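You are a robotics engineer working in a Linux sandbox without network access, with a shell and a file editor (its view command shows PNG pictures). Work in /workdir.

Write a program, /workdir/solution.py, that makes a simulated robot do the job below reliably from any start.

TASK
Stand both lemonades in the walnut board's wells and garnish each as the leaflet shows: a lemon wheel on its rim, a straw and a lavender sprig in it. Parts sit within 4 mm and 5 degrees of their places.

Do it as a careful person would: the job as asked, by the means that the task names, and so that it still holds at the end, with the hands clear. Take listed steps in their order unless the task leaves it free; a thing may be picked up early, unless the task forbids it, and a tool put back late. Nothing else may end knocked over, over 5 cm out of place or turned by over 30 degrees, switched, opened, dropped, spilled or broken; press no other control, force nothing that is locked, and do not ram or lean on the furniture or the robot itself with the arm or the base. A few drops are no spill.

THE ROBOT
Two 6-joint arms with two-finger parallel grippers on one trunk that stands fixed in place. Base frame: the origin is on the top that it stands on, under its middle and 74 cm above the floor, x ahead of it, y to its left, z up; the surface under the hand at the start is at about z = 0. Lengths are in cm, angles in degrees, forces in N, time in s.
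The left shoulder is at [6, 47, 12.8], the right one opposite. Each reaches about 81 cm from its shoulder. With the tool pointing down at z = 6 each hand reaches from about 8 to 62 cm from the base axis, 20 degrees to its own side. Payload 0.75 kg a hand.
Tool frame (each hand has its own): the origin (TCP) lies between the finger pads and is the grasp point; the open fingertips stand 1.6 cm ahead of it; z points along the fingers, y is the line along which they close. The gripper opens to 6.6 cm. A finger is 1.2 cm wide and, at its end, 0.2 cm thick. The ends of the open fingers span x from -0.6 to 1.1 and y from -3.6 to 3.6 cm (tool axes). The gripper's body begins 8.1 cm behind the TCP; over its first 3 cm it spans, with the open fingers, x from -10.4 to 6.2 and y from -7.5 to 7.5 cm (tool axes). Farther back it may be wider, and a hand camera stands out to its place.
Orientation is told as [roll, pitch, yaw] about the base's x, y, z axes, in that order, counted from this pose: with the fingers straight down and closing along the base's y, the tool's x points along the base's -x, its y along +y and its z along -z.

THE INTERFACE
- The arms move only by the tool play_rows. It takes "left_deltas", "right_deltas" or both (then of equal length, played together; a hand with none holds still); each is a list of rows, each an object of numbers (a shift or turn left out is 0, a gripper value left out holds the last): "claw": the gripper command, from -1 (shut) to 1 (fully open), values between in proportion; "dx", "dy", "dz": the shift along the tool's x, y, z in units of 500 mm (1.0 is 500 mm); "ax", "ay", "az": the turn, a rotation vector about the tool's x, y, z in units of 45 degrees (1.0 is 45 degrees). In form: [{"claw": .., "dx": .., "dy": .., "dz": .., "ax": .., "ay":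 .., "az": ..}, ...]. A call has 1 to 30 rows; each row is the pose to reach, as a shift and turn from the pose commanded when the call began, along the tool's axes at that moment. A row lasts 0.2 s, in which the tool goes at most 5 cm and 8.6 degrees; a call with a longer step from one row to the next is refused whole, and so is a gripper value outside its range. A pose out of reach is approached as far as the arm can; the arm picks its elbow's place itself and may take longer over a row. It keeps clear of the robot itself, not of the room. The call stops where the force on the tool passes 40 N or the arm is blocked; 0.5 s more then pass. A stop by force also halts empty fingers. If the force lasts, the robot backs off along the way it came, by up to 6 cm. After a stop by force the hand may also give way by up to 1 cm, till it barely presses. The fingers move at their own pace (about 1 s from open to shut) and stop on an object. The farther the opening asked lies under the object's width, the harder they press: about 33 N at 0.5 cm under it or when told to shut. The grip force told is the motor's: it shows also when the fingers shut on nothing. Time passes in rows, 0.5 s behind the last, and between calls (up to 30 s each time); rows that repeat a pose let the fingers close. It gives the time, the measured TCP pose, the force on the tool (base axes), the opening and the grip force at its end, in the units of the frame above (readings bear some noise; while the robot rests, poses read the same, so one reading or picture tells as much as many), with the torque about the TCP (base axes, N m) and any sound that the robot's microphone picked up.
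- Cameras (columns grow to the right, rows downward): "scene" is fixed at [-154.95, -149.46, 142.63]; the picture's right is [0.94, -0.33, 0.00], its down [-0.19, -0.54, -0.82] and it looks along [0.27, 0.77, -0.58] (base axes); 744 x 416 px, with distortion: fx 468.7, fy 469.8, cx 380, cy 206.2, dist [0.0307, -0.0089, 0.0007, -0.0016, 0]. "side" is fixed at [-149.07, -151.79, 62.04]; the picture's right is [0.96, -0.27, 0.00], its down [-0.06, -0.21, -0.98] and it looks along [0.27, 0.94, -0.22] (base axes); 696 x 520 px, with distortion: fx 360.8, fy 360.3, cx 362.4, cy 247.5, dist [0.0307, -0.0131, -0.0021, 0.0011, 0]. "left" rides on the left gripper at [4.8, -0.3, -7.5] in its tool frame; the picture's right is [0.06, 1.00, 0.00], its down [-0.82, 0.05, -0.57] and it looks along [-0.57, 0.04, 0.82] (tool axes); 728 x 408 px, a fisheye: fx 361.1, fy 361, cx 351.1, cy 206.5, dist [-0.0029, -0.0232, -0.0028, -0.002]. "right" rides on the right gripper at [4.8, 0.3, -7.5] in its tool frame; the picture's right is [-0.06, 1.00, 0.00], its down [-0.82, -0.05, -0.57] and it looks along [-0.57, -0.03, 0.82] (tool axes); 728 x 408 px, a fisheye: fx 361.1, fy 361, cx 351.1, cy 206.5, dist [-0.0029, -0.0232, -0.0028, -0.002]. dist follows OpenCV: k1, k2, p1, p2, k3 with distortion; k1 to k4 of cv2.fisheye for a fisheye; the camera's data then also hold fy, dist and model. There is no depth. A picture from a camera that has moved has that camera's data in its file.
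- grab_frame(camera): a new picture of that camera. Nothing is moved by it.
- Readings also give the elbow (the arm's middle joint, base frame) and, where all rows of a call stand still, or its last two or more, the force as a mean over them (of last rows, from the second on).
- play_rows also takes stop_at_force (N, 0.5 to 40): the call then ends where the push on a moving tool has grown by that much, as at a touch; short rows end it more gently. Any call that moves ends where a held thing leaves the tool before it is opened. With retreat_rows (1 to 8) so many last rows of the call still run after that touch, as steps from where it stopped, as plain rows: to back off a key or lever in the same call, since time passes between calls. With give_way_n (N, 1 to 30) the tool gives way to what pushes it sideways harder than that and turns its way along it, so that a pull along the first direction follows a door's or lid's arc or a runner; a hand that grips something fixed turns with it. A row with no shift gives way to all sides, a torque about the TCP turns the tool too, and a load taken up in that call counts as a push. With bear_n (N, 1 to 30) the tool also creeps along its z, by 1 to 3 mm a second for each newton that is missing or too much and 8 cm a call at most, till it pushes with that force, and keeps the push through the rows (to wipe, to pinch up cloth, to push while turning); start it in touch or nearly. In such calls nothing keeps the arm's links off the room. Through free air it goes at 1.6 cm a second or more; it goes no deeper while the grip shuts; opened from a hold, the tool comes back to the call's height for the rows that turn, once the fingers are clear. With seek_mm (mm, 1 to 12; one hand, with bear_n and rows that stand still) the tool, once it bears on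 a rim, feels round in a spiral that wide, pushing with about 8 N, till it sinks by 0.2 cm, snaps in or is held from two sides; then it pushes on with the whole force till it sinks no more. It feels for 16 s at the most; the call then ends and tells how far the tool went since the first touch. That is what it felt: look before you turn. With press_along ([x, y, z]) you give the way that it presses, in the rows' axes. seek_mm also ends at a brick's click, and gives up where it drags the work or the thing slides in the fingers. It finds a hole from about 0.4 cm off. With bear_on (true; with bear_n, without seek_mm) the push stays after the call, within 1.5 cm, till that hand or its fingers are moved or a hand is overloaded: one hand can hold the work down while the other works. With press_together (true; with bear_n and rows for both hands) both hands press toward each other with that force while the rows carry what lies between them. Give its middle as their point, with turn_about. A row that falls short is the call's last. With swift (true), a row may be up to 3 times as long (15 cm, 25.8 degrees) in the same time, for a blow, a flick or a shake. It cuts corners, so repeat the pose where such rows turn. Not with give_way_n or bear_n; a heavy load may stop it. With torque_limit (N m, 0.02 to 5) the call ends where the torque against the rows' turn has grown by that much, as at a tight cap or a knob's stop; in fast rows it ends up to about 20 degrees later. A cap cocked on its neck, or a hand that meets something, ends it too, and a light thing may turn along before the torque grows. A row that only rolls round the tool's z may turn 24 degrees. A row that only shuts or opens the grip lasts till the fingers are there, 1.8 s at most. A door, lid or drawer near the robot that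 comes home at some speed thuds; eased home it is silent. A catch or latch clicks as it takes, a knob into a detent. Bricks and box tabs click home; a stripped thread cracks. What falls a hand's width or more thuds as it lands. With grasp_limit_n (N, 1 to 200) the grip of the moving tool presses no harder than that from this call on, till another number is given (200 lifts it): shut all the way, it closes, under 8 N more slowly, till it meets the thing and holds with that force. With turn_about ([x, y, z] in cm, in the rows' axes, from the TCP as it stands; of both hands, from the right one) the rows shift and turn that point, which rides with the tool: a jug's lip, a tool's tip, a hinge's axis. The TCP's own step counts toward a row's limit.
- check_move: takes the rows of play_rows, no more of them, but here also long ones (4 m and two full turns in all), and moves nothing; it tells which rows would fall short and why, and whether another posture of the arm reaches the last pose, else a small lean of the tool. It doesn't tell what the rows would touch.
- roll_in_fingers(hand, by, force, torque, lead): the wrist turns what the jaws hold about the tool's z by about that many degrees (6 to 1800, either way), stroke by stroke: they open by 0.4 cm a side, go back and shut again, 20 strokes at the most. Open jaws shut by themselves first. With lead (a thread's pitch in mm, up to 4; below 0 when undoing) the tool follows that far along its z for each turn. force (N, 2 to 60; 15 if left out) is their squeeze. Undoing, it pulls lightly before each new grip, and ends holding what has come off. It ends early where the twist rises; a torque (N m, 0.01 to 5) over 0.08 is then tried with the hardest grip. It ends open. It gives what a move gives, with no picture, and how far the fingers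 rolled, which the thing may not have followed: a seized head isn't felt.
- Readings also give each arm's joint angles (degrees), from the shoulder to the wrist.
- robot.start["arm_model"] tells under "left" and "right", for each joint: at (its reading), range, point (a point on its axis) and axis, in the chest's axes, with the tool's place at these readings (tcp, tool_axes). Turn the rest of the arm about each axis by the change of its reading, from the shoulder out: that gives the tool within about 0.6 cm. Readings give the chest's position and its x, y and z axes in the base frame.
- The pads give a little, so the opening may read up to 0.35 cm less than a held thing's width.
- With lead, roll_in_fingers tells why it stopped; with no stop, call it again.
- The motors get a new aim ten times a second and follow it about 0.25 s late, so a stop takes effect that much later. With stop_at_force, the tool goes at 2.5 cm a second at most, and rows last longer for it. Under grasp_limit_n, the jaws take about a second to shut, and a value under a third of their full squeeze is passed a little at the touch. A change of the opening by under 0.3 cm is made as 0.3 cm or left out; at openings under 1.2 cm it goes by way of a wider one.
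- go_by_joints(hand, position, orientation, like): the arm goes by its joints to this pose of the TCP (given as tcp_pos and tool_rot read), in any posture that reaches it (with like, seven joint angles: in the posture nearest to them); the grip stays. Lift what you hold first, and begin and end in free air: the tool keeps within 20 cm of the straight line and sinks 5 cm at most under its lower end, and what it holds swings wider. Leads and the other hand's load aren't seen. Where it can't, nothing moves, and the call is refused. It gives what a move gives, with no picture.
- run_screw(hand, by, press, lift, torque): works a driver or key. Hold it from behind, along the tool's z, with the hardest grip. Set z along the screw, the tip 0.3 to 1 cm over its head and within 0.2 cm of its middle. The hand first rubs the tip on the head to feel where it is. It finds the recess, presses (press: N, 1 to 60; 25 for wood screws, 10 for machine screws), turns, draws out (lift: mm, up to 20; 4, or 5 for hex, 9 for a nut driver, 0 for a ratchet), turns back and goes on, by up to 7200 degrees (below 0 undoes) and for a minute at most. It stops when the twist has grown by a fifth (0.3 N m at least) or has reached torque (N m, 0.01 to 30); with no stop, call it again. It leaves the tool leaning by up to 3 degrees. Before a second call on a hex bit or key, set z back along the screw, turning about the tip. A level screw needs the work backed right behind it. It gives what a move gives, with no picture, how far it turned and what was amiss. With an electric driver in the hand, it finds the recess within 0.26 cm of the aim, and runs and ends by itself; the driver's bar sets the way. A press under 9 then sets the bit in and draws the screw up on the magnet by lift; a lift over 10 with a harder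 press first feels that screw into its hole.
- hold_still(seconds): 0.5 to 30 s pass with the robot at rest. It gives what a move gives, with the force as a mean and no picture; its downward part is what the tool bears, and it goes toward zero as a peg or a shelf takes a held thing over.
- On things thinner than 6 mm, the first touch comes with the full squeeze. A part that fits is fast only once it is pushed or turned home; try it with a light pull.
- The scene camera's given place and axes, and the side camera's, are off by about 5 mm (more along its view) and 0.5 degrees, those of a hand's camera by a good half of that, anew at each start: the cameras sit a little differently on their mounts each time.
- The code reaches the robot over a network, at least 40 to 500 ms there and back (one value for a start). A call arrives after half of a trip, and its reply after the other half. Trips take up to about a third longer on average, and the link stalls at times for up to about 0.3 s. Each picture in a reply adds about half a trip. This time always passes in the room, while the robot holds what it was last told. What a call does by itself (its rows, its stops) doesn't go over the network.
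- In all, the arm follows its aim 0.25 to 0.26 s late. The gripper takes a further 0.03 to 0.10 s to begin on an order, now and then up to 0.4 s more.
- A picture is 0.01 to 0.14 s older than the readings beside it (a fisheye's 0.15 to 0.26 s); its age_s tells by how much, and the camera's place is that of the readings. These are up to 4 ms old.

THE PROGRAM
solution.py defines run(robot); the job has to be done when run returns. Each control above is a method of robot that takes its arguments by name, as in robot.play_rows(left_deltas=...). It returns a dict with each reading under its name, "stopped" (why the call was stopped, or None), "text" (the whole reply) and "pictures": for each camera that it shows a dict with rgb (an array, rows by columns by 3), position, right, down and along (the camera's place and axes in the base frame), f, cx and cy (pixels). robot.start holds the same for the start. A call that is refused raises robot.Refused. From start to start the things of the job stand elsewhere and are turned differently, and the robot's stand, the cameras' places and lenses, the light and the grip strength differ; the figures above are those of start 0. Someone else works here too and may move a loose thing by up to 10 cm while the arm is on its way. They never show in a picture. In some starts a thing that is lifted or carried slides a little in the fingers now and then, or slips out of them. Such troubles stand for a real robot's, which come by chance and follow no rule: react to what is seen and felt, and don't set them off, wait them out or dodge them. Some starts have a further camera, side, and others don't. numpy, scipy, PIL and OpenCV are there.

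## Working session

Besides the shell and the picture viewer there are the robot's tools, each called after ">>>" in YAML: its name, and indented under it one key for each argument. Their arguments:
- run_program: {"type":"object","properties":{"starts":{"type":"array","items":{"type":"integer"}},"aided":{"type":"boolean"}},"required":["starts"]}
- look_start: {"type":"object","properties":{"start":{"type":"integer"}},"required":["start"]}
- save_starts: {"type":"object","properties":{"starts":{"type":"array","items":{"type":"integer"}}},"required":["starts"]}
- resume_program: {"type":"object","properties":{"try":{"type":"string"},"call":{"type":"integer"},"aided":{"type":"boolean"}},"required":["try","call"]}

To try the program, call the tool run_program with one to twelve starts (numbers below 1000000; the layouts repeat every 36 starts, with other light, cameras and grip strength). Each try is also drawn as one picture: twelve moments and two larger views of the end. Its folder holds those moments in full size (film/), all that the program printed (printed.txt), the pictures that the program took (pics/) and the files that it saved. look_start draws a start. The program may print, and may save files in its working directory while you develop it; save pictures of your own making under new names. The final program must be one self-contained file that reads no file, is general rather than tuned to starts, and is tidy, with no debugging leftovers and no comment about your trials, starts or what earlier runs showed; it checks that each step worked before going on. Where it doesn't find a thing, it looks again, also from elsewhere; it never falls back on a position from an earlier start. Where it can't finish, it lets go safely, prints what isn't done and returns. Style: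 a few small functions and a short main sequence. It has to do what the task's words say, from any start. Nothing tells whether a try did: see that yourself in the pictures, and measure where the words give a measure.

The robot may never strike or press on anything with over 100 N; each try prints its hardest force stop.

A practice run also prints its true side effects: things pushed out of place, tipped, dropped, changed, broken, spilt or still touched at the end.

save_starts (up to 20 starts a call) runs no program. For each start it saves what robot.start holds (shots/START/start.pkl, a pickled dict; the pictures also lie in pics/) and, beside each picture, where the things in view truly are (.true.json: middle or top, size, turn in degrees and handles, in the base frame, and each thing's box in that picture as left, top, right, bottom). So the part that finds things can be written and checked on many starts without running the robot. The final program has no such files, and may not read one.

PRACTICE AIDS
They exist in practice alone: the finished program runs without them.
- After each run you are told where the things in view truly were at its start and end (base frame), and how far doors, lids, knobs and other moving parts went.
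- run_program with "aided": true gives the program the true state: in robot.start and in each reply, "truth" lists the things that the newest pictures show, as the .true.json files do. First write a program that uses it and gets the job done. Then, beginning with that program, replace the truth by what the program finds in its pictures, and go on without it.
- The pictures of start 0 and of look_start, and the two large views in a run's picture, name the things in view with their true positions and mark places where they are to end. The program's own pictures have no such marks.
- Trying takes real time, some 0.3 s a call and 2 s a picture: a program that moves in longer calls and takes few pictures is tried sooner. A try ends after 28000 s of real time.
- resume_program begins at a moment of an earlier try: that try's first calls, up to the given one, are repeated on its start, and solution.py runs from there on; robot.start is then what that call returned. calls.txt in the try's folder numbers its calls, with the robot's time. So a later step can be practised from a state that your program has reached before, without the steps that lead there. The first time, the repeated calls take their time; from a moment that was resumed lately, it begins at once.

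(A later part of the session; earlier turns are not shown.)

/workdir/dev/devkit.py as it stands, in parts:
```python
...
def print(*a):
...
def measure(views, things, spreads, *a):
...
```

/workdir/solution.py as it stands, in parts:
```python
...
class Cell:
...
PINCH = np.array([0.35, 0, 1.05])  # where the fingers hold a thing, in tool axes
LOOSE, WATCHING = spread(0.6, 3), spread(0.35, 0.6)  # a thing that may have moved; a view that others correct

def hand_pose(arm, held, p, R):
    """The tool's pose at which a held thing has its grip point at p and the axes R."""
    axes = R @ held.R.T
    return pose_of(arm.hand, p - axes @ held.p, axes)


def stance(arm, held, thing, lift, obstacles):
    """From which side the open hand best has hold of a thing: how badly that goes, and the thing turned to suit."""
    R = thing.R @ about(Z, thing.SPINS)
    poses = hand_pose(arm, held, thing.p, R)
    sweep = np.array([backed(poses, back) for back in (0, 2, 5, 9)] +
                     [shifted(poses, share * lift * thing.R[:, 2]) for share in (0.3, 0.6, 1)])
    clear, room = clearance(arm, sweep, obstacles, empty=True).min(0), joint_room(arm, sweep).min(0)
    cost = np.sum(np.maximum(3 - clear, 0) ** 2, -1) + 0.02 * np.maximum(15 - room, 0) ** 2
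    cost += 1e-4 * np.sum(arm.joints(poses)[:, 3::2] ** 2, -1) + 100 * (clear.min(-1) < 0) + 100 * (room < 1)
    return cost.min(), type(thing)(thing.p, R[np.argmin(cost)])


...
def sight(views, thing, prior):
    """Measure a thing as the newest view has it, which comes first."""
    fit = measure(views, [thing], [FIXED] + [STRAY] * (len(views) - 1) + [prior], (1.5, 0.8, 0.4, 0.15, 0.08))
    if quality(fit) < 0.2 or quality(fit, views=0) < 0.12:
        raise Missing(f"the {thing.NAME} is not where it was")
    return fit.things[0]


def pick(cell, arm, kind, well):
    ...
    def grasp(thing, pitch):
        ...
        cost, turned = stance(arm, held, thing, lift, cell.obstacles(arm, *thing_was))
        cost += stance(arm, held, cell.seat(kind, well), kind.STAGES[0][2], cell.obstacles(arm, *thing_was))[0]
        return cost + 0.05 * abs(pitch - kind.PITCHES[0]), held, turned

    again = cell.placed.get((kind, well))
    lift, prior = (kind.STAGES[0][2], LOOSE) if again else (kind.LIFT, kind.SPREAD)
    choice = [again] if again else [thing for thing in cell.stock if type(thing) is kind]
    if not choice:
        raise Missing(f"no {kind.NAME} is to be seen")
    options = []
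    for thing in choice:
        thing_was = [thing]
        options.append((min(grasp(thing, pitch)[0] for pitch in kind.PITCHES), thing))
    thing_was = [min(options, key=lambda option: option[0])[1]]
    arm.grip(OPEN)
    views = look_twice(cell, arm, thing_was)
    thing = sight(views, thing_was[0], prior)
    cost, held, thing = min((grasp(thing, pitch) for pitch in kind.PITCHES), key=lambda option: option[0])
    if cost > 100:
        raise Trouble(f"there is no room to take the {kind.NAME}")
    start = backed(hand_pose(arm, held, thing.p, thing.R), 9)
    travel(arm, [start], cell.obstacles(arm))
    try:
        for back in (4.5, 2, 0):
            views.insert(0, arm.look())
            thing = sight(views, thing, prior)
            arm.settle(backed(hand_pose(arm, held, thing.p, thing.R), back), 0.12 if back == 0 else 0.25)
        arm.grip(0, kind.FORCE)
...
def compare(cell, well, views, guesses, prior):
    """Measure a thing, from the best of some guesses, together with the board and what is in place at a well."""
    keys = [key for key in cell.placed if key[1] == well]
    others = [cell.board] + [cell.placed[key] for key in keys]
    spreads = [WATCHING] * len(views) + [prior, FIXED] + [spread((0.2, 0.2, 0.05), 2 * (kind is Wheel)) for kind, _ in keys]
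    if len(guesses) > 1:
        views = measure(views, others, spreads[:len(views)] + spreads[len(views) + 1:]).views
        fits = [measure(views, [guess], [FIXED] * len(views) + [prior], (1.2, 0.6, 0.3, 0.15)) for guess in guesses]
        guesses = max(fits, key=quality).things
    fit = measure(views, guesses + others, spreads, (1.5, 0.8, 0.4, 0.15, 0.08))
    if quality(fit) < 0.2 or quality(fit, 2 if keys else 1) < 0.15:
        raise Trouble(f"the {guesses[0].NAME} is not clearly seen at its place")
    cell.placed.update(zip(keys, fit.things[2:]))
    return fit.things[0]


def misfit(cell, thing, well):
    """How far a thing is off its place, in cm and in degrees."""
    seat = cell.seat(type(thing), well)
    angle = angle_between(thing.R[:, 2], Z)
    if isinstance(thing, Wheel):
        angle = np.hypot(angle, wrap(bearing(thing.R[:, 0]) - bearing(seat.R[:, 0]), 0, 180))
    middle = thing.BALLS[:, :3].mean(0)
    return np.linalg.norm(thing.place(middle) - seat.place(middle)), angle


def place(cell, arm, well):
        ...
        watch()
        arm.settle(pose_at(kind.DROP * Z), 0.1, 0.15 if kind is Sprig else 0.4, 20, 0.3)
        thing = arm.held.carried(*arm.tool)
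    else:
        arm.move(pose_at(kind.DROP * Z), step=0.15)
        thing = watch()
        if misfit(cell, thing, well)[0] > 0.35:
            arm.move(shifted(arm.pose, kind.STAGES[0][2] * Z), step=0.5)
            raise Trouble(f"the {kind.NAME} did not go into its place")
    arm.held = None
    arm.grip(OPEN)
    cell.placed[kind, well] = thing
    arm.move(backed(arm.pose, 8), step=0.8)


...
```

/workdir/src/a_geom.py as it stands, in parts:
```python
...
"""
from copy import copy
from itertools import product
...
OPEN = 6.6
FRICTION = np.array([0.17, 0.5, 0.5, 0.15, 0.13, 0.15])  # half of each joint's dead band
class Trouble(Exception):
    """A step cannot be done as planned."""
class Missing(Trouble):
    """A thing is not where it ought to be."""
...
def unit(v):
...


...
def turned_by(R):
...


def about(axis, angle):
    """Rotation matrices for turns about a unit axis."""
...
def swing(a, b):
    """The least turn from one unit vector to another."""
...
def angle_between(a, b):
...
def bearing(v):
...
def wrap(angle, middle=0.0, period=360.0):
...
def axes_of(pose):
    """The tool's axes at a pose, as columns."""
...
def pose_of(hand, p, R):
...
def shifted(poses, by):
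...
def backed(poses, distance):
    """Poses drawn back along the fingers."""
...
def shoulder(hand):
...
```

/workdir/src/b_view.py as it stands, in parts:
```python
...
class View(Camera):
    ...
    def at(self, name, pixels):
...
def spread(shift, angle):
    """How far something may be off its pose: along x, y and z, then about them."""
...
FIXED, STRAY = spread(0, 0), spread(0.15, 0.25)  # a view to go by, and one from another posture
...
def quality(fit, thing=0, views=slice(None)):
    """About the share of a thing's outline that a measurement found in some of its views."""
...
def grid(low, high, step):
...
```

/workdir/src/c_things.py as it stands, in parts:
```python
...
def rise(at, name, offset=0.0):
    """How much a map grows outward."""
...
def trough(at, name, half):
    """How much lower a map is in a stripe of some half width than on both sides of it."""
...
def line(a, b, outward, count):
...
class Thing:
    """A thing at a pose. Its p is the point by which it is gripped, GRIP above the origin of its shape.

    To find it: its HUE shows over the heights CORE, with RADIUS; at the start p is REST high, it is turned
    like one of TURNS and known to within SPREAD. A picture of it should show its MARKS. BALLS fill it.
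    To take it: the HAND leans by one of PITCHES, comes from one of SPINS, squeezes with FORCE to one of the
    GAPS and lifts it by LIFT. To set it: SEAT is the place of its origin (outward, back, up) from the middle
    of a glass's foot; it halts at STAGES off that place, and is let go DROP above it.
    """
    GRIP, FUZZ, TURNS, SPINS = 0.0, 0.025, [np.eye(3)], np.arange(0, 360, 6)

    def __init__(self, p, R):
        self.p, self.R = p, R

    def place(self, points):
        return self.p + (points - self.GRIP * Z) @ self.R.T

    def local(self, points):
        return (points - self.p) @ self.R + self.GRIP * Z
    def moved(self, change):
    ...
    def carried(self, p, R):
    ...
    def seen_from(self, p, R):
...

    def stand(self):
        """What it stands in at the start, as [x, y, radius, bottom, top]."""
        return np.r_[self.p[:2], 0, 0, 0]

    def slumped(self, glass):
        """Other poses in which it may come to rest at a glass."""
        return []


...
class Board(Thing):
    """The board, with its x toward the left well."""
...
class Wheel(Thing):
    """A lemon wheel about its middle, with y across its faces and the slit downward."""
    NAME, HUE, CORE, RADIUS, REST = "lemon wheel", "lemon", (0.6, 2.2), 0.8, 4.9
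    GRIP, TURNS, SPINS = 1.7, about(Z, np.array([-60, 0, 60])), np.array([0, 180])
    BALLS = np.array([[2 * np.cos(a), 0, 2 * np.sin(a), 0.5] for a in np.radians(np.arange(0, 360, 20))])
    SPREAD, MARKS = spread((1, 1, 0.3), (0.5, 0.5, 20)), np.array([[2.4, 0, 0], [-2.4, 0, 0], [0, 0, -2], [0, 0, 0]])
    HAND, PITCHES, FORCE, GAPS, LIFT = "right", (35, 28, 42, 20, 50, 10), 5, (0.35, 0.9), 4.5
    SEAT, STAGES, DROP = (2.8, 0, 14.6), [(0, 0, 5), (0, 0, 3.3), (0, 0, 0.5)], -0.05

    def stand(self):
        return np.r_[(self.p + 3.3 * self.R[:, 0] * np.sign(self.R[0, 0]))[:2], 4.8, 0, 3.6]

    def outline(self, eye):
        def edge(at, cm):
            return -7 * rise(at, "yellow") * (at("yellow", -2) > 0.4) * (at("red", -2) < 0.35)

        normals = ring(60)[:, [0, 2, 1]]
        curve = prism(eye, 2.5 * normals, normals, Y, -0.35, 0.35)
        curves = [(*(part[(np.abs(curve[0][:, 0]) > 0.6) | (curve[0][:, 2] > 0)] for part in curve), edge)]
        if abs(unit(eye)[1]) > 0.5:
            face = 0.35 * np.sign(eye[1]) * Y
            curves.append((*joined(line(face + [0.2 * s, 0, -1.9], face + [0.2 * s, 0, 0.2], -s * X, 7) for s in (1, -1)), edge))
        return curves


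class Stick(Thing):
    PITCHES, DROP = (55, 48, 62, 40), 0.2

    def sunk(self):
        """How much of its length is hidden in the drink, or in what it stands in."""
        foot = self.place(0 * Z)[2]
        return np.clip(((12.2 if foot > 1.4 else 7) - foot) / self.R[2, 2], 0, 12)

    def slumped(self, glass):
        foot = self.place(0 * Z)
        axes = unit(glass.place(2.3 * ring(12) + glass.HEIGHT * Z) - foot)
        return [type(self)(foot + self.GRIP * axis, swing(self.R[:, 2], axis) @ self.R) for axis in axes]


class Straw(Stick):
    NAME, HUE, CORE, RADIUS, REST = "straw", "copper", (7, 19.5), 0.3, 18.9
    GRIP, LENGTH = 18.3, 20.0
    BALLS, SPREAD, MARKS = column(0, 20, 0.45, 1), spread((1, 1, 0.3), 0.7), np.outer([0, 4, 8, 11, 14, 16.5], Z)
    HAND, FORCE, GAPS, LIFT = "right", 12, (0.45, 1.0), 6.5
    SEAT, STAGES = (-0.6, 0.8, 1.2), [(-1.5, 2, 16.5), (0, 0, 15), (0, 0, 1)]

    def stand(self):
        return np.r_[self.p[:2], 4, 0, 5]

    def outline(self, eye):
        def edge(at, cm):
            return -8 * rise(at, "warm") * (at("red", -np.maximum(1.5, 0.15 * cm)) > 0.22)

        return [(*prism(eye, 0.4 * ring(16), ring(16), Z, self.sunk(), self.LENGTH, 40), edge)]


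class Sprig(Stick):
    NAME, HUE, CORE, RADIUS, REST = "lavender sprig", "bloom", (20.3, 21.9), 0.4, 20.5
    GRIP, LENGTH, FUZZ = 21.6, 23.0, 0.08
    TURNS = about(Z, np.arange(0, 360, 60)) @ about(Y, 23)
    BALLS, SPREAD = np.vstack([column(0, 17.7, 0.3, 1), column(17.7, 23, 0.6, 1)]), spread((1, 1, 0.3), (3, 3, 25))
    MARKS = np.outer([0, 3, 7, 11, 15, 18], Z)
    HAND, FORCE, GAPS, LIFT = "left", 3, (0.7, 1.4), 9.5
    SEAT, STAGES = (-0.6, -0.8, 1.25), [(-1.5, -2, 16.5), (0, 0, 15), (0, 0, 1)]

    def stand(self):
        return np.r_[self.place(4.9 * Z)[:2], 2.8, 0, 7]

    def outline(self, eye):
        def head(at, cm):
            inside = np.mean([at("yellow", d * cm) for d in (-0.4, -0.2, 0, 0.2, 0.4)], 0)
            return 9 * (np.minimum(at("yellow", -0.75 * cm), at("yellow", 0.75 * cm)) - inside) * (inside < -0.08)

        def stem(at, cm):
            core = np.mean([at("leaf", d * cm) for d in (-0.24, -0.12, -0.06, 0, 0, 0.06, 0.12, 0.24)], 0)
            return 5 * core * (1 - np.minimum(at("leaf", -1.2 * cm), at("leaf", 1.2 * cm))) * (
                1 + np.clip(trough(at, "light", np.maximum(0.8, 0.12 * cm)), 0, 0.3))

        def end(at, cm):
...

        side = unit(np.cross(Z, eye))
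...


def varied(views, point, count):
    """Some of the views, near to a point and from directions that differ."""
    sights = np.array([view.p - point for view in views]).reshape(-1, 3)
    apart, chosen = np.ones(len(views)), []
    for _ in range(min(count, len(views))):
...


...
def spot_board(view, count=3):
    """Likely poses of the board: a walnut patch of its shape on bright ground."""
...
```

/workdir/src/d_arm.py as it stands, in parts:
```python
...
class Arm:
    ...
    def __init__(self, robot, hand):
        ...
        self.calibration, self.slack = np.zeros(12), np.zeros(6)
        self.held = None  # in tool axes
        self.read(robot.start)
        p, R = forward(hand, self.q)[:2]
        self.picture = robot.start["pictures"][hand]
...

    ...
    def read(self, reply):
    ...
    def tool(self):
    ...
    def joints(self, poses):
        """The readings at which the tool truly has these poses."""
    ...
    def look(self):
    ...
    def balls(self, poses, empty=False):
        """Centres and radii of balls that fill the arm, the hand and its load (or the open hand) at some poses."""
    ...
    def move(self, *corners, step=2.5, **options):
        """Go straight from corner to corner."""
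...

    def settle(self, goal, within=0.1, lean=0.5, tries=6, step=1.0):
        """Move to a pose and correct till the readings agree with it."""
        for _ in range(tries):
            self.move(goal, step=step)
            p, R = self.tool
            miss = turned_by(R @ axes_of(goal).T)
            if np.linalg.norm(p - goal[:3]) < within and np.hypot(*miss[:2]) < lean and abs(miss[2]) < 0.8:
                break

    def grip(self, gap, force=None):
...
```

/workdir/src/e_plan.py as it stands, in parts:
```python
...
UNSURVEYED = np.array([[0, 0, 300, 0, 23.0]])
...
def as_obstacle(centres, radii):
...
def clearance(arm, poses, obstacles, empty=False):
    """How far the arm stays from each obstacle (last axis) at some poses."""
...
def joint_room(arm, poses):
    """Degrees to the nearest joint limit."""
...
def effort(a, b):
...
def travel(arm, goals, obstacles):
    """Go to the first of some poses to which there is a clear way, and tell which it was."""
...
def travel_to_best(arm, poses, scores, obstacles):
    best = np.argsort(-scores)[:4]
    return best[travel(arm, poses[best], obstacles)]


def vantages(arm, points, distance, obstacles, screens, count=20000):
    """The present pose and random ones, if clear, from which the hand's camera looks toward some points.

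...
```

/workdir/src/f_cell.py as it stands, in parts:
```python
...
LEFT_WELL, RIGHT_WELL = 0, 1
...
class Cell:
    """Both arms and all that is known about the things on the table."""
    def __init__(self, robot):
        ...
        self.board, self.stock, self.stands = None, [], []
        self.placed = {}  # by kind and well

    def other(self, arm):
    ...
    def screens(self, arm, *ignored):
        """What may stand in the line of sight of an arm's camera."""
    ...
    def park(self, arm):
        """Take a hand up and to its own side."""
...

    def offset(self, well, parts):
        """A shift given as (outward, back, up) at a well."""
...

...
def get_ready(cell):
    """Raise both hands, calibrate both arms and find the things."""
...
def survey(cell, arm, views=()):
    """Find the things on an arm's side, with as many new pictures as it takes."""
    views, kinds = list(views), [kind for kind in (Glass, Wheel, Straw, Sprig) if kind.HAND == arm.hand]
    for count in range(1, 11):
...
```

```bash
cd /workdir; python3 - <<'EOF'
import re
def sub(f,a,b):
    s=open(f).read(); assert a in s,(f,a); open(f,'w').write(s.replace(a,b,1))
sub('src/d_arm.py','''    def settle(self, goal, within=0.1, lean=0.5, tries=6, step=1.0):
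        """Move to a pose and correct till the readings agree with it."""
        for _ in range(tries):
            self.move(goal, step=step)
            p, R = self.tool
            miss = turned_by(R @ axes_of(goal).T)
            if np.linalg.norm(p - goal[:3]) < within and np.hypot(*miss[:2]) < lean and abs(miss[2]) < 0.8:
                break
''','''    def settle(self, goal, within=0.1, lean=0.5, tries=6, step=1.0, run_up=()):
        """Move to a pose and correct, by way of a run-up, till the readings agree with it. Tells if they do."""
        for again in range(tries):
            self.move(*run_up[:again], goal, step=step)
            p, R = self.tool
            miss = turned_by(R @ axes_of(goal).T)
            if np.all(np.abs(p - goal[:3]) < within) and np.hypot(*miss[:2]) < lean and abs(miss[2]) < 0.8:
                return True
        return False
''')
sub('src/d_arm.py','''        self.held = None  # in tool axes
''','''        self.held = None  # in tool axes
        self.origin = None  # the poses after and before lifting it
''')
sub('src/e_plan.py','''    best = np.argsort(-scores)[:4]
''','''    best = np.argsort(-scores)[[rank for rank in (0, 1, 2, 4, 8, 16, 32, 64, 128) if rank < len(scores)]]
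''')
sub('src/e_plan.py','''def vantages(''','''def run_up(arm, goal, obstacles):
    """A clear pose a little above the goal, from which all joints have to slide, so that none sticks short."""
    poses = goal + np.array([[0, 0, up, yaw, 0, 0] for up in (1.5, 2.5) for yaw in (-6, -3, 0, 3, 6)])
    sliding = np.min(np.abs(arm.joints(poses) - arm.joints(goal)) / FRICTION, 1)
    tight = np.maximum(1.5 - clearance(arm, poses, obstacles), 0).sum(1) + (joint_room(arm, poses) < 0)
    return poses[[np.argmax(sliding - 10 * tight)]]


def vantages(''')
sub('src/c_things.py','''class Stick(Thing):
    PITCHES, DROP = (55, 48, 62, 40), 0.2
''','''class Stick(Thing):
    """A thing that stays upright on its foot only if it is let go plumb, to within LEAN."""
    PITCHES, DROP = (55, 48, 62, 40), 0.25

    def shaft(self):
        """The part that shows its direction best."""
        return self
''')
sub('src/c_things.py','''    GRIP, LENGTH = 18.3, 20.0
''','''    GRIP, LENGTH, LEAN = 18.3, 20.0, 0.25
''')
sub('src/c_things.py','''    SEAT, STAGES = (-0.6, 0.8, 1.2), [(-1.5, 2, 16.5), (0, 0, 15), (0, 0, 1)]''','''    SEAT, STAGES = (-0.6, 0.8, 1.2), [(-1.5, 2, 16.5), (0, 0, 1.5)]''')
sub('src/c_things.py','''    SEAT, STAGES = (-0.6, -0.8, 1.25), [(-1.5, -2, 16.5), (0, 0, 15), (0, 0, 1)]
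''','''    SEAT, STAGES = (-0.6, -0.8, 1.25), [(-1.5, -2, 16.5), (0, 0, 1.5)]

    def shaft(self):
        return Stem(self.p, self.R)
''')
sub('src/c_things.py','''    GRIP, LENGTH, FUZZ = 21.6, 23.0, 0.08
''','''    GRIP, LENGTH, LEAN, FUZZ = 21.6, 23.0, 0.13, 0.08
''')
sub('src/c_things.py','''

def varied(''','''

class Stem(Sprig):
    FUZZ = 0.01

    def outline(self, eye):
        def stem(at, cm):
            half = np.maximum(0.8, 0.1 * cm)
            dark, green = np.maximum([trough(at, "light", half), trough(at, "red", half + 0.5)], 0)
            return 10 * dark * (at("red") < 0) + 40 * green

        return [(*line(0.2 * Z, 17.5 * Z, unit(np.cross(Z, eye)), 100), stem)]


def varied(''')
sub('src/f_cell.py','''        self.placed = {}  # by kind and well
''','''        self.placed, self.verdicts, self.setbacks = {}, {}, Counter()  # by kind and well
''')
sub('src/a_geom.py','from copy import copy','from collections import Counter\nfrom copy import copy')
sub('src/f_cell.py','''    def offset(self''','''    def rise(self, arm):
        """Take a hand straight up over all things, as far as that goes."""
        pose, inward = arm.pose, unit((shoulder(arm.hand) - arm.pose[:3]) * [1, 1, 0])
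        goals = [shifted(pose, max(33 - pose[2], 0) * (Z + share * inward)) for share in (0, 0.3, 0.6)]
        try:
            travel(arm, [goal for goal in goals if joint_room(arm, goal) > 0], self.obstacles(arm))
        except Trouble:
            self.park(arm)

    def disturb(self, well):
        """Work at a glass may have toppled what stands in it."""
        for kind in (Straw, Sprig):
            self.verdicts.pop((kind, well), None)

    def offset(self''')
EOF
cat > src/g_steps.py <<'EOF'


# ---------------------------------------------------------------- measuring from near by

LOOSE, WATCHING = spread(0.6, 3), spread(0.35, 0.6)  # a thing that may have moved; a view that others correct


def look_at(cell, arm, things, count=2, keep_off=()):
    """Pictures of some things, from near by and from directions that differ; the newest first."""
    marks = [thing.place(thing.marks()) for thing in things]
    obstacles, other = cell.obstacles(arm) + list(keep_off), cell.other(arm)
    poses, eyes, seen = vantages(arm, np.vstack(marks), (16, 36), obstacles, cell.screens(arm))
    shares = [part.mean(1) for part in np.split(seen, np.cumsum([len(points) for points in marks])[:-1], 1)]
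    sights = eyes - np.vstack(marks).mean(0)
    worth = np.prod(shares, 0) / np.linalg.norm(sights, axis=1) / (1 + ((angle_between(sights, Z) - 62) / 30) ** 2)
    level = unit(sights * [1, 1, 0])
    apart = np.abs(np.cross(level[:, None], level)[..., 2])
    gain, chosen, views = np.max(worth * apart / (150 + effort(poses[:, None], poses)), 1), [], []
    for _ in range(count):
        chosen.append(travel_to_best(arm, poses, worth * gain / (150 + effort(arm.pose, poses)), obstacles))
        gain = apart[chosen].min(0)
        views.insert(0, arm.look())
        other.read(arm.reply)
        views[0].other_axes = other.tool[1]
    return views


def sight(views, thing, prior):
    """Measure a thing as the newest view has it, which comes first."""
    fit = measure(views, [thing], [FIXED] + [STRAY] * (len(views) - 1) + [prior], (1.5, 0.8, 0.4, 0.15, 0.08))
    if quality(fit) < 0.2 or quality(fit, views=0) < 0.12:
        raise Missing(f"the {thing.NAME} is not where it was")
    return fit.things[0]


def compare(cell, well, views, guesses, prior):
    """Measure a thing, from the best of some guesses, together with the board and what else is in place at a well."""
    keys = [(kind, well) for kind in KINDS if (kind, well) in cell.placed and kind is not type(guesses[0])]
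    others, watching = [cell.board] + [cell.placed[key] for key in keys], [WATCHING] * len(views)
    spreads = [FIXED] + [spread((0.2, 0.2, 0.05), 1.0 * (kind is Wheel)) for kind, _ in keys]
    if len(guesses) > 1:
        near = measure(views, others, watching + spreads).views
        fits = [measure(near, [guess], [FIXED] * len(views) + [prior], (1.2, 0.6, 0.3, 0.15)) for guess in guesses]
        guesses = max(fits, key=quality).things
    fit = measure(views, guesses + others, watching + [prior] + spreads, (1.5, 0.8, 0.4, 0.15, 0.08))
    if quality(fit, 1) < 0.1 and quality(fit, len(others) if len(others) < 2 else 2) < 0.15:
        raise Missing("the board is not where it was")
    if quality(fit) < 0.2:
        raise Trouble(f"the {guesses[0].NAME} is not clearly seen at its place")
    cell.placed.update(zip(keys, fit.things[2:]))
    return fit.things[0]


def plumb(arm, views, stick):
    """Measure a held stick's direction finely. For that, the views' own angles are better than any thing's edges."""
    views = [view.moved(np.r_[0, 0, 0, turned_by(arm.tool[1] @ view.other_axes.T)]) for view in views]
    spreads = [spread(0.3, 0.15)] * len(views) + [spread(0.2, 1)]
    fit = measure(views, [stick], spreads, (1, 0.5, 0.25))
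    fit = measure(fit.views, [fit.things[0].shaft()], spreads, (0.25, 0.12, 0.07, 0.05))
    if np.sqrt(np.diag(fit.covariance)[-3:-1]).max() > 0.3:
        raise Trouble(f"the {stick.NAME} is not clearly seen over its glass")
    D, middle = swing(stick.R[:, 2], fit.things[0].R[:, 2]), stick.place(stick.LENGTH / 2 * Z)
    return type(stick)(middle + D @ (stick.p - middle), D @ stick.R)


def sliding(held, before, after):
    """How far a stick has moved in the fingers between two pictures of that hand: across and along, at two heights."""
    slides = []
    for height in (held.LENGTH - 1, held.GRIP - 3.5):
        cells, patches = grid((-1.5, -1.8), (1.5, 1.8), 0.01), []
        points = held.place(height * Z) + cells[..., :1] * Y + cells[..., 1:] * held.R[:, 2]
        for view in (before, after):
            pixels = view.pixels(view.tool[0] + points @ view.tool[1].T)
            patches.append(view.at(held.HUE, pixels).astype(np.float32))
        match = cv2.matchTemplate(patches[1], patches[0][60:-60, 60:-60], cv2.TM_CCOEFF_NORMED)
        slides.append((np.array(np.unravel_index(np.argmax(match), match.shape)) - 60) / 100)
    return np.array(slides)


def misfit(cell, thing, well):
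    """How far a thing is off its place, in cm and in degrees."""
    seat = cell.seat(type(thing), well)
    angle = angle_between(thing.R[:, 2], Z)
    if isinstance(thing, Wheel):
        angle = np.hypot(angle, wrap(bearing(thing.R[:, 0]) - bearing(seat.R[:, 0]), 0, 180))
    middle = thing.BALLS[:, :3].mean(0)
    return np.linalg.norm(thing.place(middle) - seat.place(middle)), angle


def inspect(cell, arm, well):
    """Measure the parts at a well that have no verdict, with the pictures of one arm chiefly, and give them one."""
    kinds = [kind for kind in KINDS if (kind, well) in cell.placed and (kind, well) not in cell.verdicts]
    glass = cell.placed[Glass, well]
    things = [cell.board if Glass in kinds else glass] + [cell.placed[kind, well] for kind in kinds]
    views = look_at(cell, arm, things) + [cell.other(arm).look()]
    for kind in kinds:
        thing = cell.placed[kind, well]
        thing = cell.placed[kind, well] = compare(cell, well, views, [thing] + thing.slumped(glass), kind.LOOSE)
        distance, angle = misfit(cell, thing, well)
        cell.verdicts[kind, well] = distance < 0.4 and angle < 4.5
        if cell.verdicts[kind, well] and kind is not Wheel:
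            middle = thing.place(thing.marks().mean(0))
            cell.placed[kind, well] = kind(np.r_[middle[:2], cell.seat(kind, well).p[2]], np.eye(3))


# ---------------------------------------------------------------- taking and setting things

PINCH = np.array([0.35, 0, 1.05])  # where the fingers hold a thing, in tool axes


def hand_pose(arm, held, p, R):
    """The tool's pose at which a held thing has its grip point at p and the axes R."""
    axes = R @ held.R.T
    return pose_of(arm.hand, p - axes @ held.p, axes)


def stance(arm, held, thing, lift, obstacles):
    """From which side the open hand best has hold of a thing: how badly that goes, and the thing turned to suit."""
    R = thing.R @ about(Z, thing.SPINS)
    poses = hand_pose(arm, held, thing.p, R)
    sweep = np.array([backed(poses, back) for back in (0, 2, 5, 9)] +
                     [shifted(poses, share * lift * thing.R[:, 2]) for share in (0.3, 0.6, 1)])
    clear, room = clearance(arm, sweep, obstacles, empty=True).min(0), joint_room(arm, sweep).min(0)
    cost = np.sum(np.maximum(3 - clear, 0) ** 2, -1) + 0.02 * np.maximum(15 - room, 0) ** 2
    cost += 1e-4 * np.sum(arm.joints(poses)[:, 3::2] ** 2, -1) + 100 * (clear.min(-1) < 0) + 100 * (room < 1)
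    return cost.min(), type(thing)(thing.p, R[np.argmin(cost)])


def best_grasp(arm, thing, seat, lift, obstacles):
    """The grasp that suits both taking a thing and setting it: its cost, the thing in tool axes, the thing turned."""
    grasps = []
    for pitch in thing.PITCHES:
        held = type(thing)(PINCH, axes_of(np.array([0, 0, 0, 0, pitch, 0.0])).T)
        cost, turned = stance(arm, held, thing, lift, obstacles)
        cost += stance(arm, held, seat, seat.STAGES[0][2], obstacles)[0] + 0.05 * abs(pitch - thing.PITCHES[0])
        grasps.append((cost, held, turned))
    return min(grasps, key=lambda grasp: grasp[0])


def close_in(arm, held, thing, views, prior):
    """Bring the open fingers round a thing, measuring it anew on the way, and grip it."""
    for back in (4.5, 2, 0):
        views = [arm.look()] + views
        thing = sight(views, thing, prior)
        arm.settle(backed(hand_pose(arm, held, thing.p, thing.R), back), 0.25 if back else 0.1)
    arm.grip(0, thing.FORCE)
    if not thing.GAPS[0] < arm.gap < thing.GAPS[1]:
        raise Missing(f"the fingers have missed the {thing.NAME}")
    return thing


def pick(cell, kind, well):
    """Take a thing for a well: the one that is there already, else the handiest one in stock."""
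    arm, seat, again = cell.arms[kind.HAND], cell.seat(kind, well), cell.placed.get((kind, well))
    lift, prior = (kind.STAGES[0][2], kind.LOOSE) if again else (kind.LIFT, kind.SPREAD)
    choice = [again] if again else [thing for thing in cell.stock if type(thing) is kind]
    if not choice:
        raise Missing(f"no {kind.NAME} is to be seen")
    cell.park(cell.other(arm))
    chosen = min(choice, key=lambda thing: best_grasp(arm, thing, seat, lift, cell.obstacles(arm, thing))[0])
    if again:
        cell.disturb(well)
        cell.verdicts.pop((kind, well), None)
        cell.setbacks[kind, well] += 1
    views = look_at(cell, arm, [chosen])
    cost, held, thing = best_grasp(arm, sight(views, chosen, prior), seat, lift, cell.obstacles(arm, chosen))
    if cost > 100:
        raise Trouble(f"there is no room to take the {kind.NAME}")
    start = backed(hand_pose(arm, held, thing.p, thing.R), 9)
    travel(arm, [start], cell.obstacles(arm))
    try:
        thing = close_in(arm, held, thing, views, prior)
    except Trouble:
        arm.grip(OPEN)
        arm.move(start, step=1)
        raise
    cell.placed.pop((kind, well), None)
    cell.stock = [other for other in cell.stock if other is not chosen]
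    arm.held, arm.origin = held, (shifted(arm.pose, lift * thing.R[:, 2]), arm.pose)
    arm.move(arm.origin[0], step=0.6)


def let_go(arm):
    arm.held = None
    arm.grip(OPEN)
    arm.move(backed(arm.pose, 8), step=0.8)


def put_back(cell, arm):
    """Return a held thing to where it was taken from."""
    travel(arm, arm.origin[:1], cell.obstacles(arm))
    arm.settle(arm.origin[0])
    arm.move(arm.origin[1], step=0.4)
    let_go(arm)


def watch(cell, arm, well, goal, count=2):
    """Measure how a thing sits in the fingers, against its place, with pictures by the other hand and by its own."""
    thing = arm.held.carried(*arm.tool)
    way = np.vstack([np.linspace(arm.pose, goal, 4), [backed(goal, 8)]])
    base = cell.board if isinstance(thing, Glass) else cell.placed[Glass, well]
    views = look_at(cell, cell.other(arm), [thing, base], count, [as_obstacle(*arm.balls(way, empty=True))])
    thing = compare(cell, well, views + [arm.look()], [arm.held.carried(*arm.tool)], thing.LOOSE)
    if count > 2:
        thing = plumb(arm, views, thing)
    arm.held = thing.seen_from(*arm.tool)
    return thing


def fit_in(cell, arm, well, pose_at):
    """Lower a glass into its well, or a wheel onto its rim, stage by stage."""
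    kind = type(arm.held)
    for stage in kind.STAGES[:-1]:
        arm.settle(pose_at(stage))
        watch(cell, arm, well, pose_at(0 * Z))
        arm.settle(pose_at(stage), 0.07)
    arm.settle(pose_at(kind.STAGES[-1]), 0.1, tries=3, step=0.5)
    arm.move(pose_at(kind.DROP * Z), step=0.15)
    if misfit(cell, watch(cell, arm, well, pose_at(0 * Z)), well)[0] > 0.4:
        raise Trouble(f"the {kind.NAME} did not go into its place")


def stand_in(cell, arm, well, pose_at):
    """Hold a stick plumb over its glass, and lower it till its foot is just above the bottom."""
    kind, (high, low) = type(arm.held), arm.held.STAGES
    arm.settle(pose_at(high), 0.2)
    before = arm.look()
    watch(cell, arm, well, pose_at(0 * Z), 5)
    arm.settle(pose_at(high[2] * Z), 0.15)
    cell.disturb(well)
    arm.settle(pose_at(low), 0.15, step=0.6)
    goal = pose_at(kind.DROP * Z)
    approach = run_up(arm, goal, cell.obstacles(arm))
    if not arm.settle(goal, np.array([0.15, 0.15, 0.1]), kind.LEAN, 25, 0.7, approach):
        raise Trouble(f"the arm does not come to rest with the {kind.NAME} plumb")
    top, below = sliding(arm.held, before, arm.look())
    if np.abs([*top, below[0]]).max() > 0.1:
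        raise Trouble(f"the {kind.NAME} has slid in the fingers")


def place(cell, arm, well):
    """Bring the held thing to its place and let go of it there; if that goes amiss, lift it clear again."""
    def pose_at(stage):
        return hand_pose(arm, arm.held, cell.seat(kind, well).p + cell.offset(well, stage), axes)

    kind = type(arm.held)
    axes = stance(arm, arm.held, cell.seat(kind, well), kind.STAGES[0][2], cell.obstacles(arm))[1].R
    above = pose_at(kind.STAGES[0])
    travel(arm, [above], cell.obstacles(arm))
    try:
        (stand_in if issubclass(kind, Stick) else fit_in)(cell, arm, well, pose_at)
    except Trouble:
        arm.move(shifted(arm.pose, (above - arm.pose)[2] * Z) if arm.held else backed(arm.pose, 8), step=0.6)
        raise
    cell.placed[kind, well] = arm.held.carried(*arm.tool)
    let_go(arm)
EOF
cat > src/z_main.py <<'EOF'


# ---------------------------------------------------------------- the job

# In the leaflet's order; each arm serves the well that is farther from it first.
PARTS = [(Glass, RIGHT_WELL), (Glass, LEFT_WELL), (Wheel, LEFT_WELL), (Wheel, RIGHT_WELL),
         (Straw, LEFT_WELL), (Straw, RIGHT_WELL), (Sprig, RIGHT_WELL), (Sprig, LEFT_WELL)]
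PATIENCE = 6  # setbacks after which a part is left as it is


def advance(cell, kind, well):
    """Take the next step toward having one part in its place."""
    arm = cell.arms[kind.HAND]
    if (kind, well) in cell.placed and (kind, well) not in cell.verdicts:
        inspect(cell, arm if cell.other(arm).held else cell.other(arm), well)
    elif kind is Straw and (Sprig, well) in cell.placed and not cell.other(arm).held:
        pick(cell, Sprig, well)
    elif not arm.held:
        pick(cell, kind, well)
    elif type(arm.held) is kind and (kind, well) not in cell.placed:
        place(cell, arm, well)
    elif type(arm.held) is kind and (kind, 1 - well) not in cell.placed and (Glass, 1 - well) in cell.placed:
        place(cell, arm, 1 - well)
    else:
        put_back(cell, arm)


def open_parts(cell):
    """The parts that are not known to be in place and can still be worked on."""
    return [(kind, well) for kind, well in PARTS if not cell.verdicts.get((kind, well))
            and cell.setbacks[kind, well] < PATIENCE and (kind is Glass or cell.verdicts.get((Glass, well)))]


def assemble(cell):
    while open_parts(cell):
        kind, well = open_parts(cell)[0]
        try:
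            try:
                advance(cell, kind, well)
            except Missing as trouble:
                print(trouble)
                cell.setbacks[kind, well] += 1
                search(cell, cell.arms[kind.HAND])
        except Trouble as trouble:
            print(trouble)
            cell.setbacks[kind, well] += 1


def work(cell):
    get_ready(cell)
    assemble(cell)
    cell.disturb(RIGHT_WELL)
    assemble(cell)


def run(robot):
    cell = Cell(robot)
    try:
        work(cell)
    except (Trouble, robot.Refused) as trouble:
        print(trouble)
    for arm in cell.arms.values():
        try:
            if arm.held:
                put_back(cell, arm)
            cell.park(arm)
        except (Trouble, robot.Refused) as trouble:
            print(trouble)
    for kind, well in PARTS:
        if not cell.verdicts.get((kind, well)):
            print(f"Not done: the {('left', 'right')[well]} {kind.NAME} is not seen in its place.")
EOF
python3 - <<'EOF'
def sub(f,a,b):
    s=open(f).read(); assert a in s,(f,a); open(f,'w').write(s.replace(a,b,1))
sub('/workdir/src/g_steps.py','''LOOSE, WATCHING = spread(0.6, 3), spread(0.35, 0.6)  # a thing that may have moved; a view that others correct''','''WATCHING = spread(0.35, 0.6)  # a view that the things in it correct''')
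sub('/workdir/src/g_steps.py','quality(fit, len(others) if len(others) < 2 else 2) < 0.15','quality(fit, min(len(others), 2)) < 0.15')
f='/workdir/src/c_things.py'
sub(f,'''    GRIP, FUZZ, TURNS, SPINS = 0.0, 0.025, [np.eye(3)], np.arange(0, 360, 6)
''','''    GRIP, FUZZ, TURNS, SPINS, LOOSE = 0.0, 0.025, [np.eye(3)], np.arange(0, 360, 6), spread(0.6, 3)
''')
sub(f,'''    def stand(self):
        """What it stands in''','''    def marks(self):
        return self.MARKS

    def stand(self):
        """What it stands in''')
sub(f,'''    def slumped(self, glass):
        foot =''','''    def marks(self):
        return self.MARKS[self.MARKS[:, 2] >= self.sunk()]

    def slumped(self, glass):
        foot =''')
sub(f,'''    GRIP, TURNS, SPINS = 1.7, about(Z, np.array([-60, 0, 60])), np.array([0, 180])''','''    GRIP, TURNS, SPINS, LOOSE = 1.7, about(Z, np.array([-60, 0, 60])), np.array([0, 180]), spread(0.6, 0.8)''')
sub(f,'''

def varied(''','''

KINDS = Glass, Wheel, Straw, Sprig


def varied(''')
sub(f,"MARKS = np.outer([0, 3, 7, 11, 15, 18], Z)","MARKS = np.outer([0, 2, 7, 11, 15, 17, 19], Z)")
sub(f,"np.outer([0, 4, 8, 11, 14, 16.5], Z)","np.outer([0, 4, 8, 11, 14, 17], Z)")
f='/workdir/src/f_cell.py'
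sub(f,"for kind in (Glass, Wheel, Straw, Sprig) if","for kind in KINDS if")
open(f,'a').write('''

def find_board(cell, arm):
    """Seek the board anew; what is in place on it goes along with it."""
    obstacles, old = cell.obstacles(arm) + [UNSURVEYED], cell.board
    poses, eyes, seen = vantages(arm, old.place(1.5 * Board.MARKS), (36, 52), obstacles, cell.screens(arm))
    travel_to_best(arm, poses, 30 * seen.sum(1) - angle_between(eyes - old.p, Z), obstacles)
    view = arm.look()
    fits = [measure([view], [guess], [STRAY, spread((2, 2, 0), (0, 0, 5))], (2, 1.2, 0.6, 0.3, 0.2))
            for guess in [old] + spot_board(view)]
    fit = max(fits, key=quality)
    if quality(fit) > 0.35 and np.abs(np.sort(fit.things[0].place(Board.WELLS) - old.place(Board.WELLS))).max() > 0.5:
        yaw = wrap(bearing(fit.things[0].R[:, 0]), bearing(old.R[:, 0]), 180)
        cell.board = new = Board(fit.things[0].p, about(Z, yaw))
        cell.placed = {key: thing.seen_from(old.p, old.R).carried(new.p, new.R) for key, thing in cell.placed.items()}


def search(cell, arm):
    """Look again for the board, and for an arm's things if it holds none."""
    seeker = cell.other(arm) if arm.held else arm
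    cell.rise(seeker)
    find_board(cell, seeker)
    if not arm.held:
        survey(cell, arm)
''')
EOF
sed -n 1,30p src/c_things.py >/dev/null; grep -n "look_twice\|LOOSE" src/*.py dev/*.py | cut -c1-150
```

```text
src/c_things.py:51:    GRIP, FUZZ, TURNS, SPINS, LOOSE = 0.0, 0.025, [np.eye(3)], np.arange(0, 360, 6), spread(0.6, 3)
src/c_things.py:146:    GRIP, TURNS, SPINS, LOOSE = 1.7, about(Z, np.array([-60, 0, 60])), np.array([0, 180]), spread(0.6, 0.8)
src/g_steps.py:98:        thing = cell.placed[kind, well] = compare(cell, well, views, [thing] + thing.slumped(glass), kind.LOOSE)
src/g_steps.py:155:    lift, prior = (kind.STAGES[0][2], kind.LOOSE) if again else (kind.LIFT, kind.SPREAD)
src/g_steps.py:203:    thing = compare(cell, well, views + [arm.look()], [arm.held.carried(*arm.tool)], thing.LOOSE)
dev/lab1.py:12:        thing = compare(cell, well, look_twice(cell, watcher, [thing, base], off) + [arm.look()], [thing], LOOSE); arm.held = thing.see
```

```bash
cd /workdir; ls; ls src dev; wc -l src/*; cat dev/mk.sh
```

```text
__pycache__
dev
old
pics
runs
shots
solution.py
src
start0
dev:
ba_fit.py
ba_lens.py
ba_match.py
cache.py
data.py
devkit.py
ex_fric.py
lab1.py
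lib.py
mk.sh
rec.py
sheet.py
smoke.py
t_survey.py
tools_layout.py

src:
a_geom.py
b_view.py
c_things.py
d_arm.py
e_plan.py
f_cell.py
g_steps.py
z_main.py
  163 src/a_geom.py
  169 src/b_view.py
  300 src/c_things.py
  191 src/d_arm.py
  132 src/e_plan.py
  164 src/f_cell.py
  256 src/g_steps.py
   71 src/z_main.py
 1446 total
#!/bin/bash
# usage: mk.sh [final | lab.py try call]  -> solution.py, with the dev kit unless final
cd /workdir
if [ "$1" = final ]; then cat src/[a-z]_*.py > solution.py; else cat src/[a-z]_*.py ${1:+dev/$1} dev/devkit.py > solution.py; fi
if [ -n "$2" ]; then echo "SNAP = $(grep "^($3," runs/$2/snaps.txt | tail -1)" >> solution.py; fi
python3 -m py_compile solution.py
```

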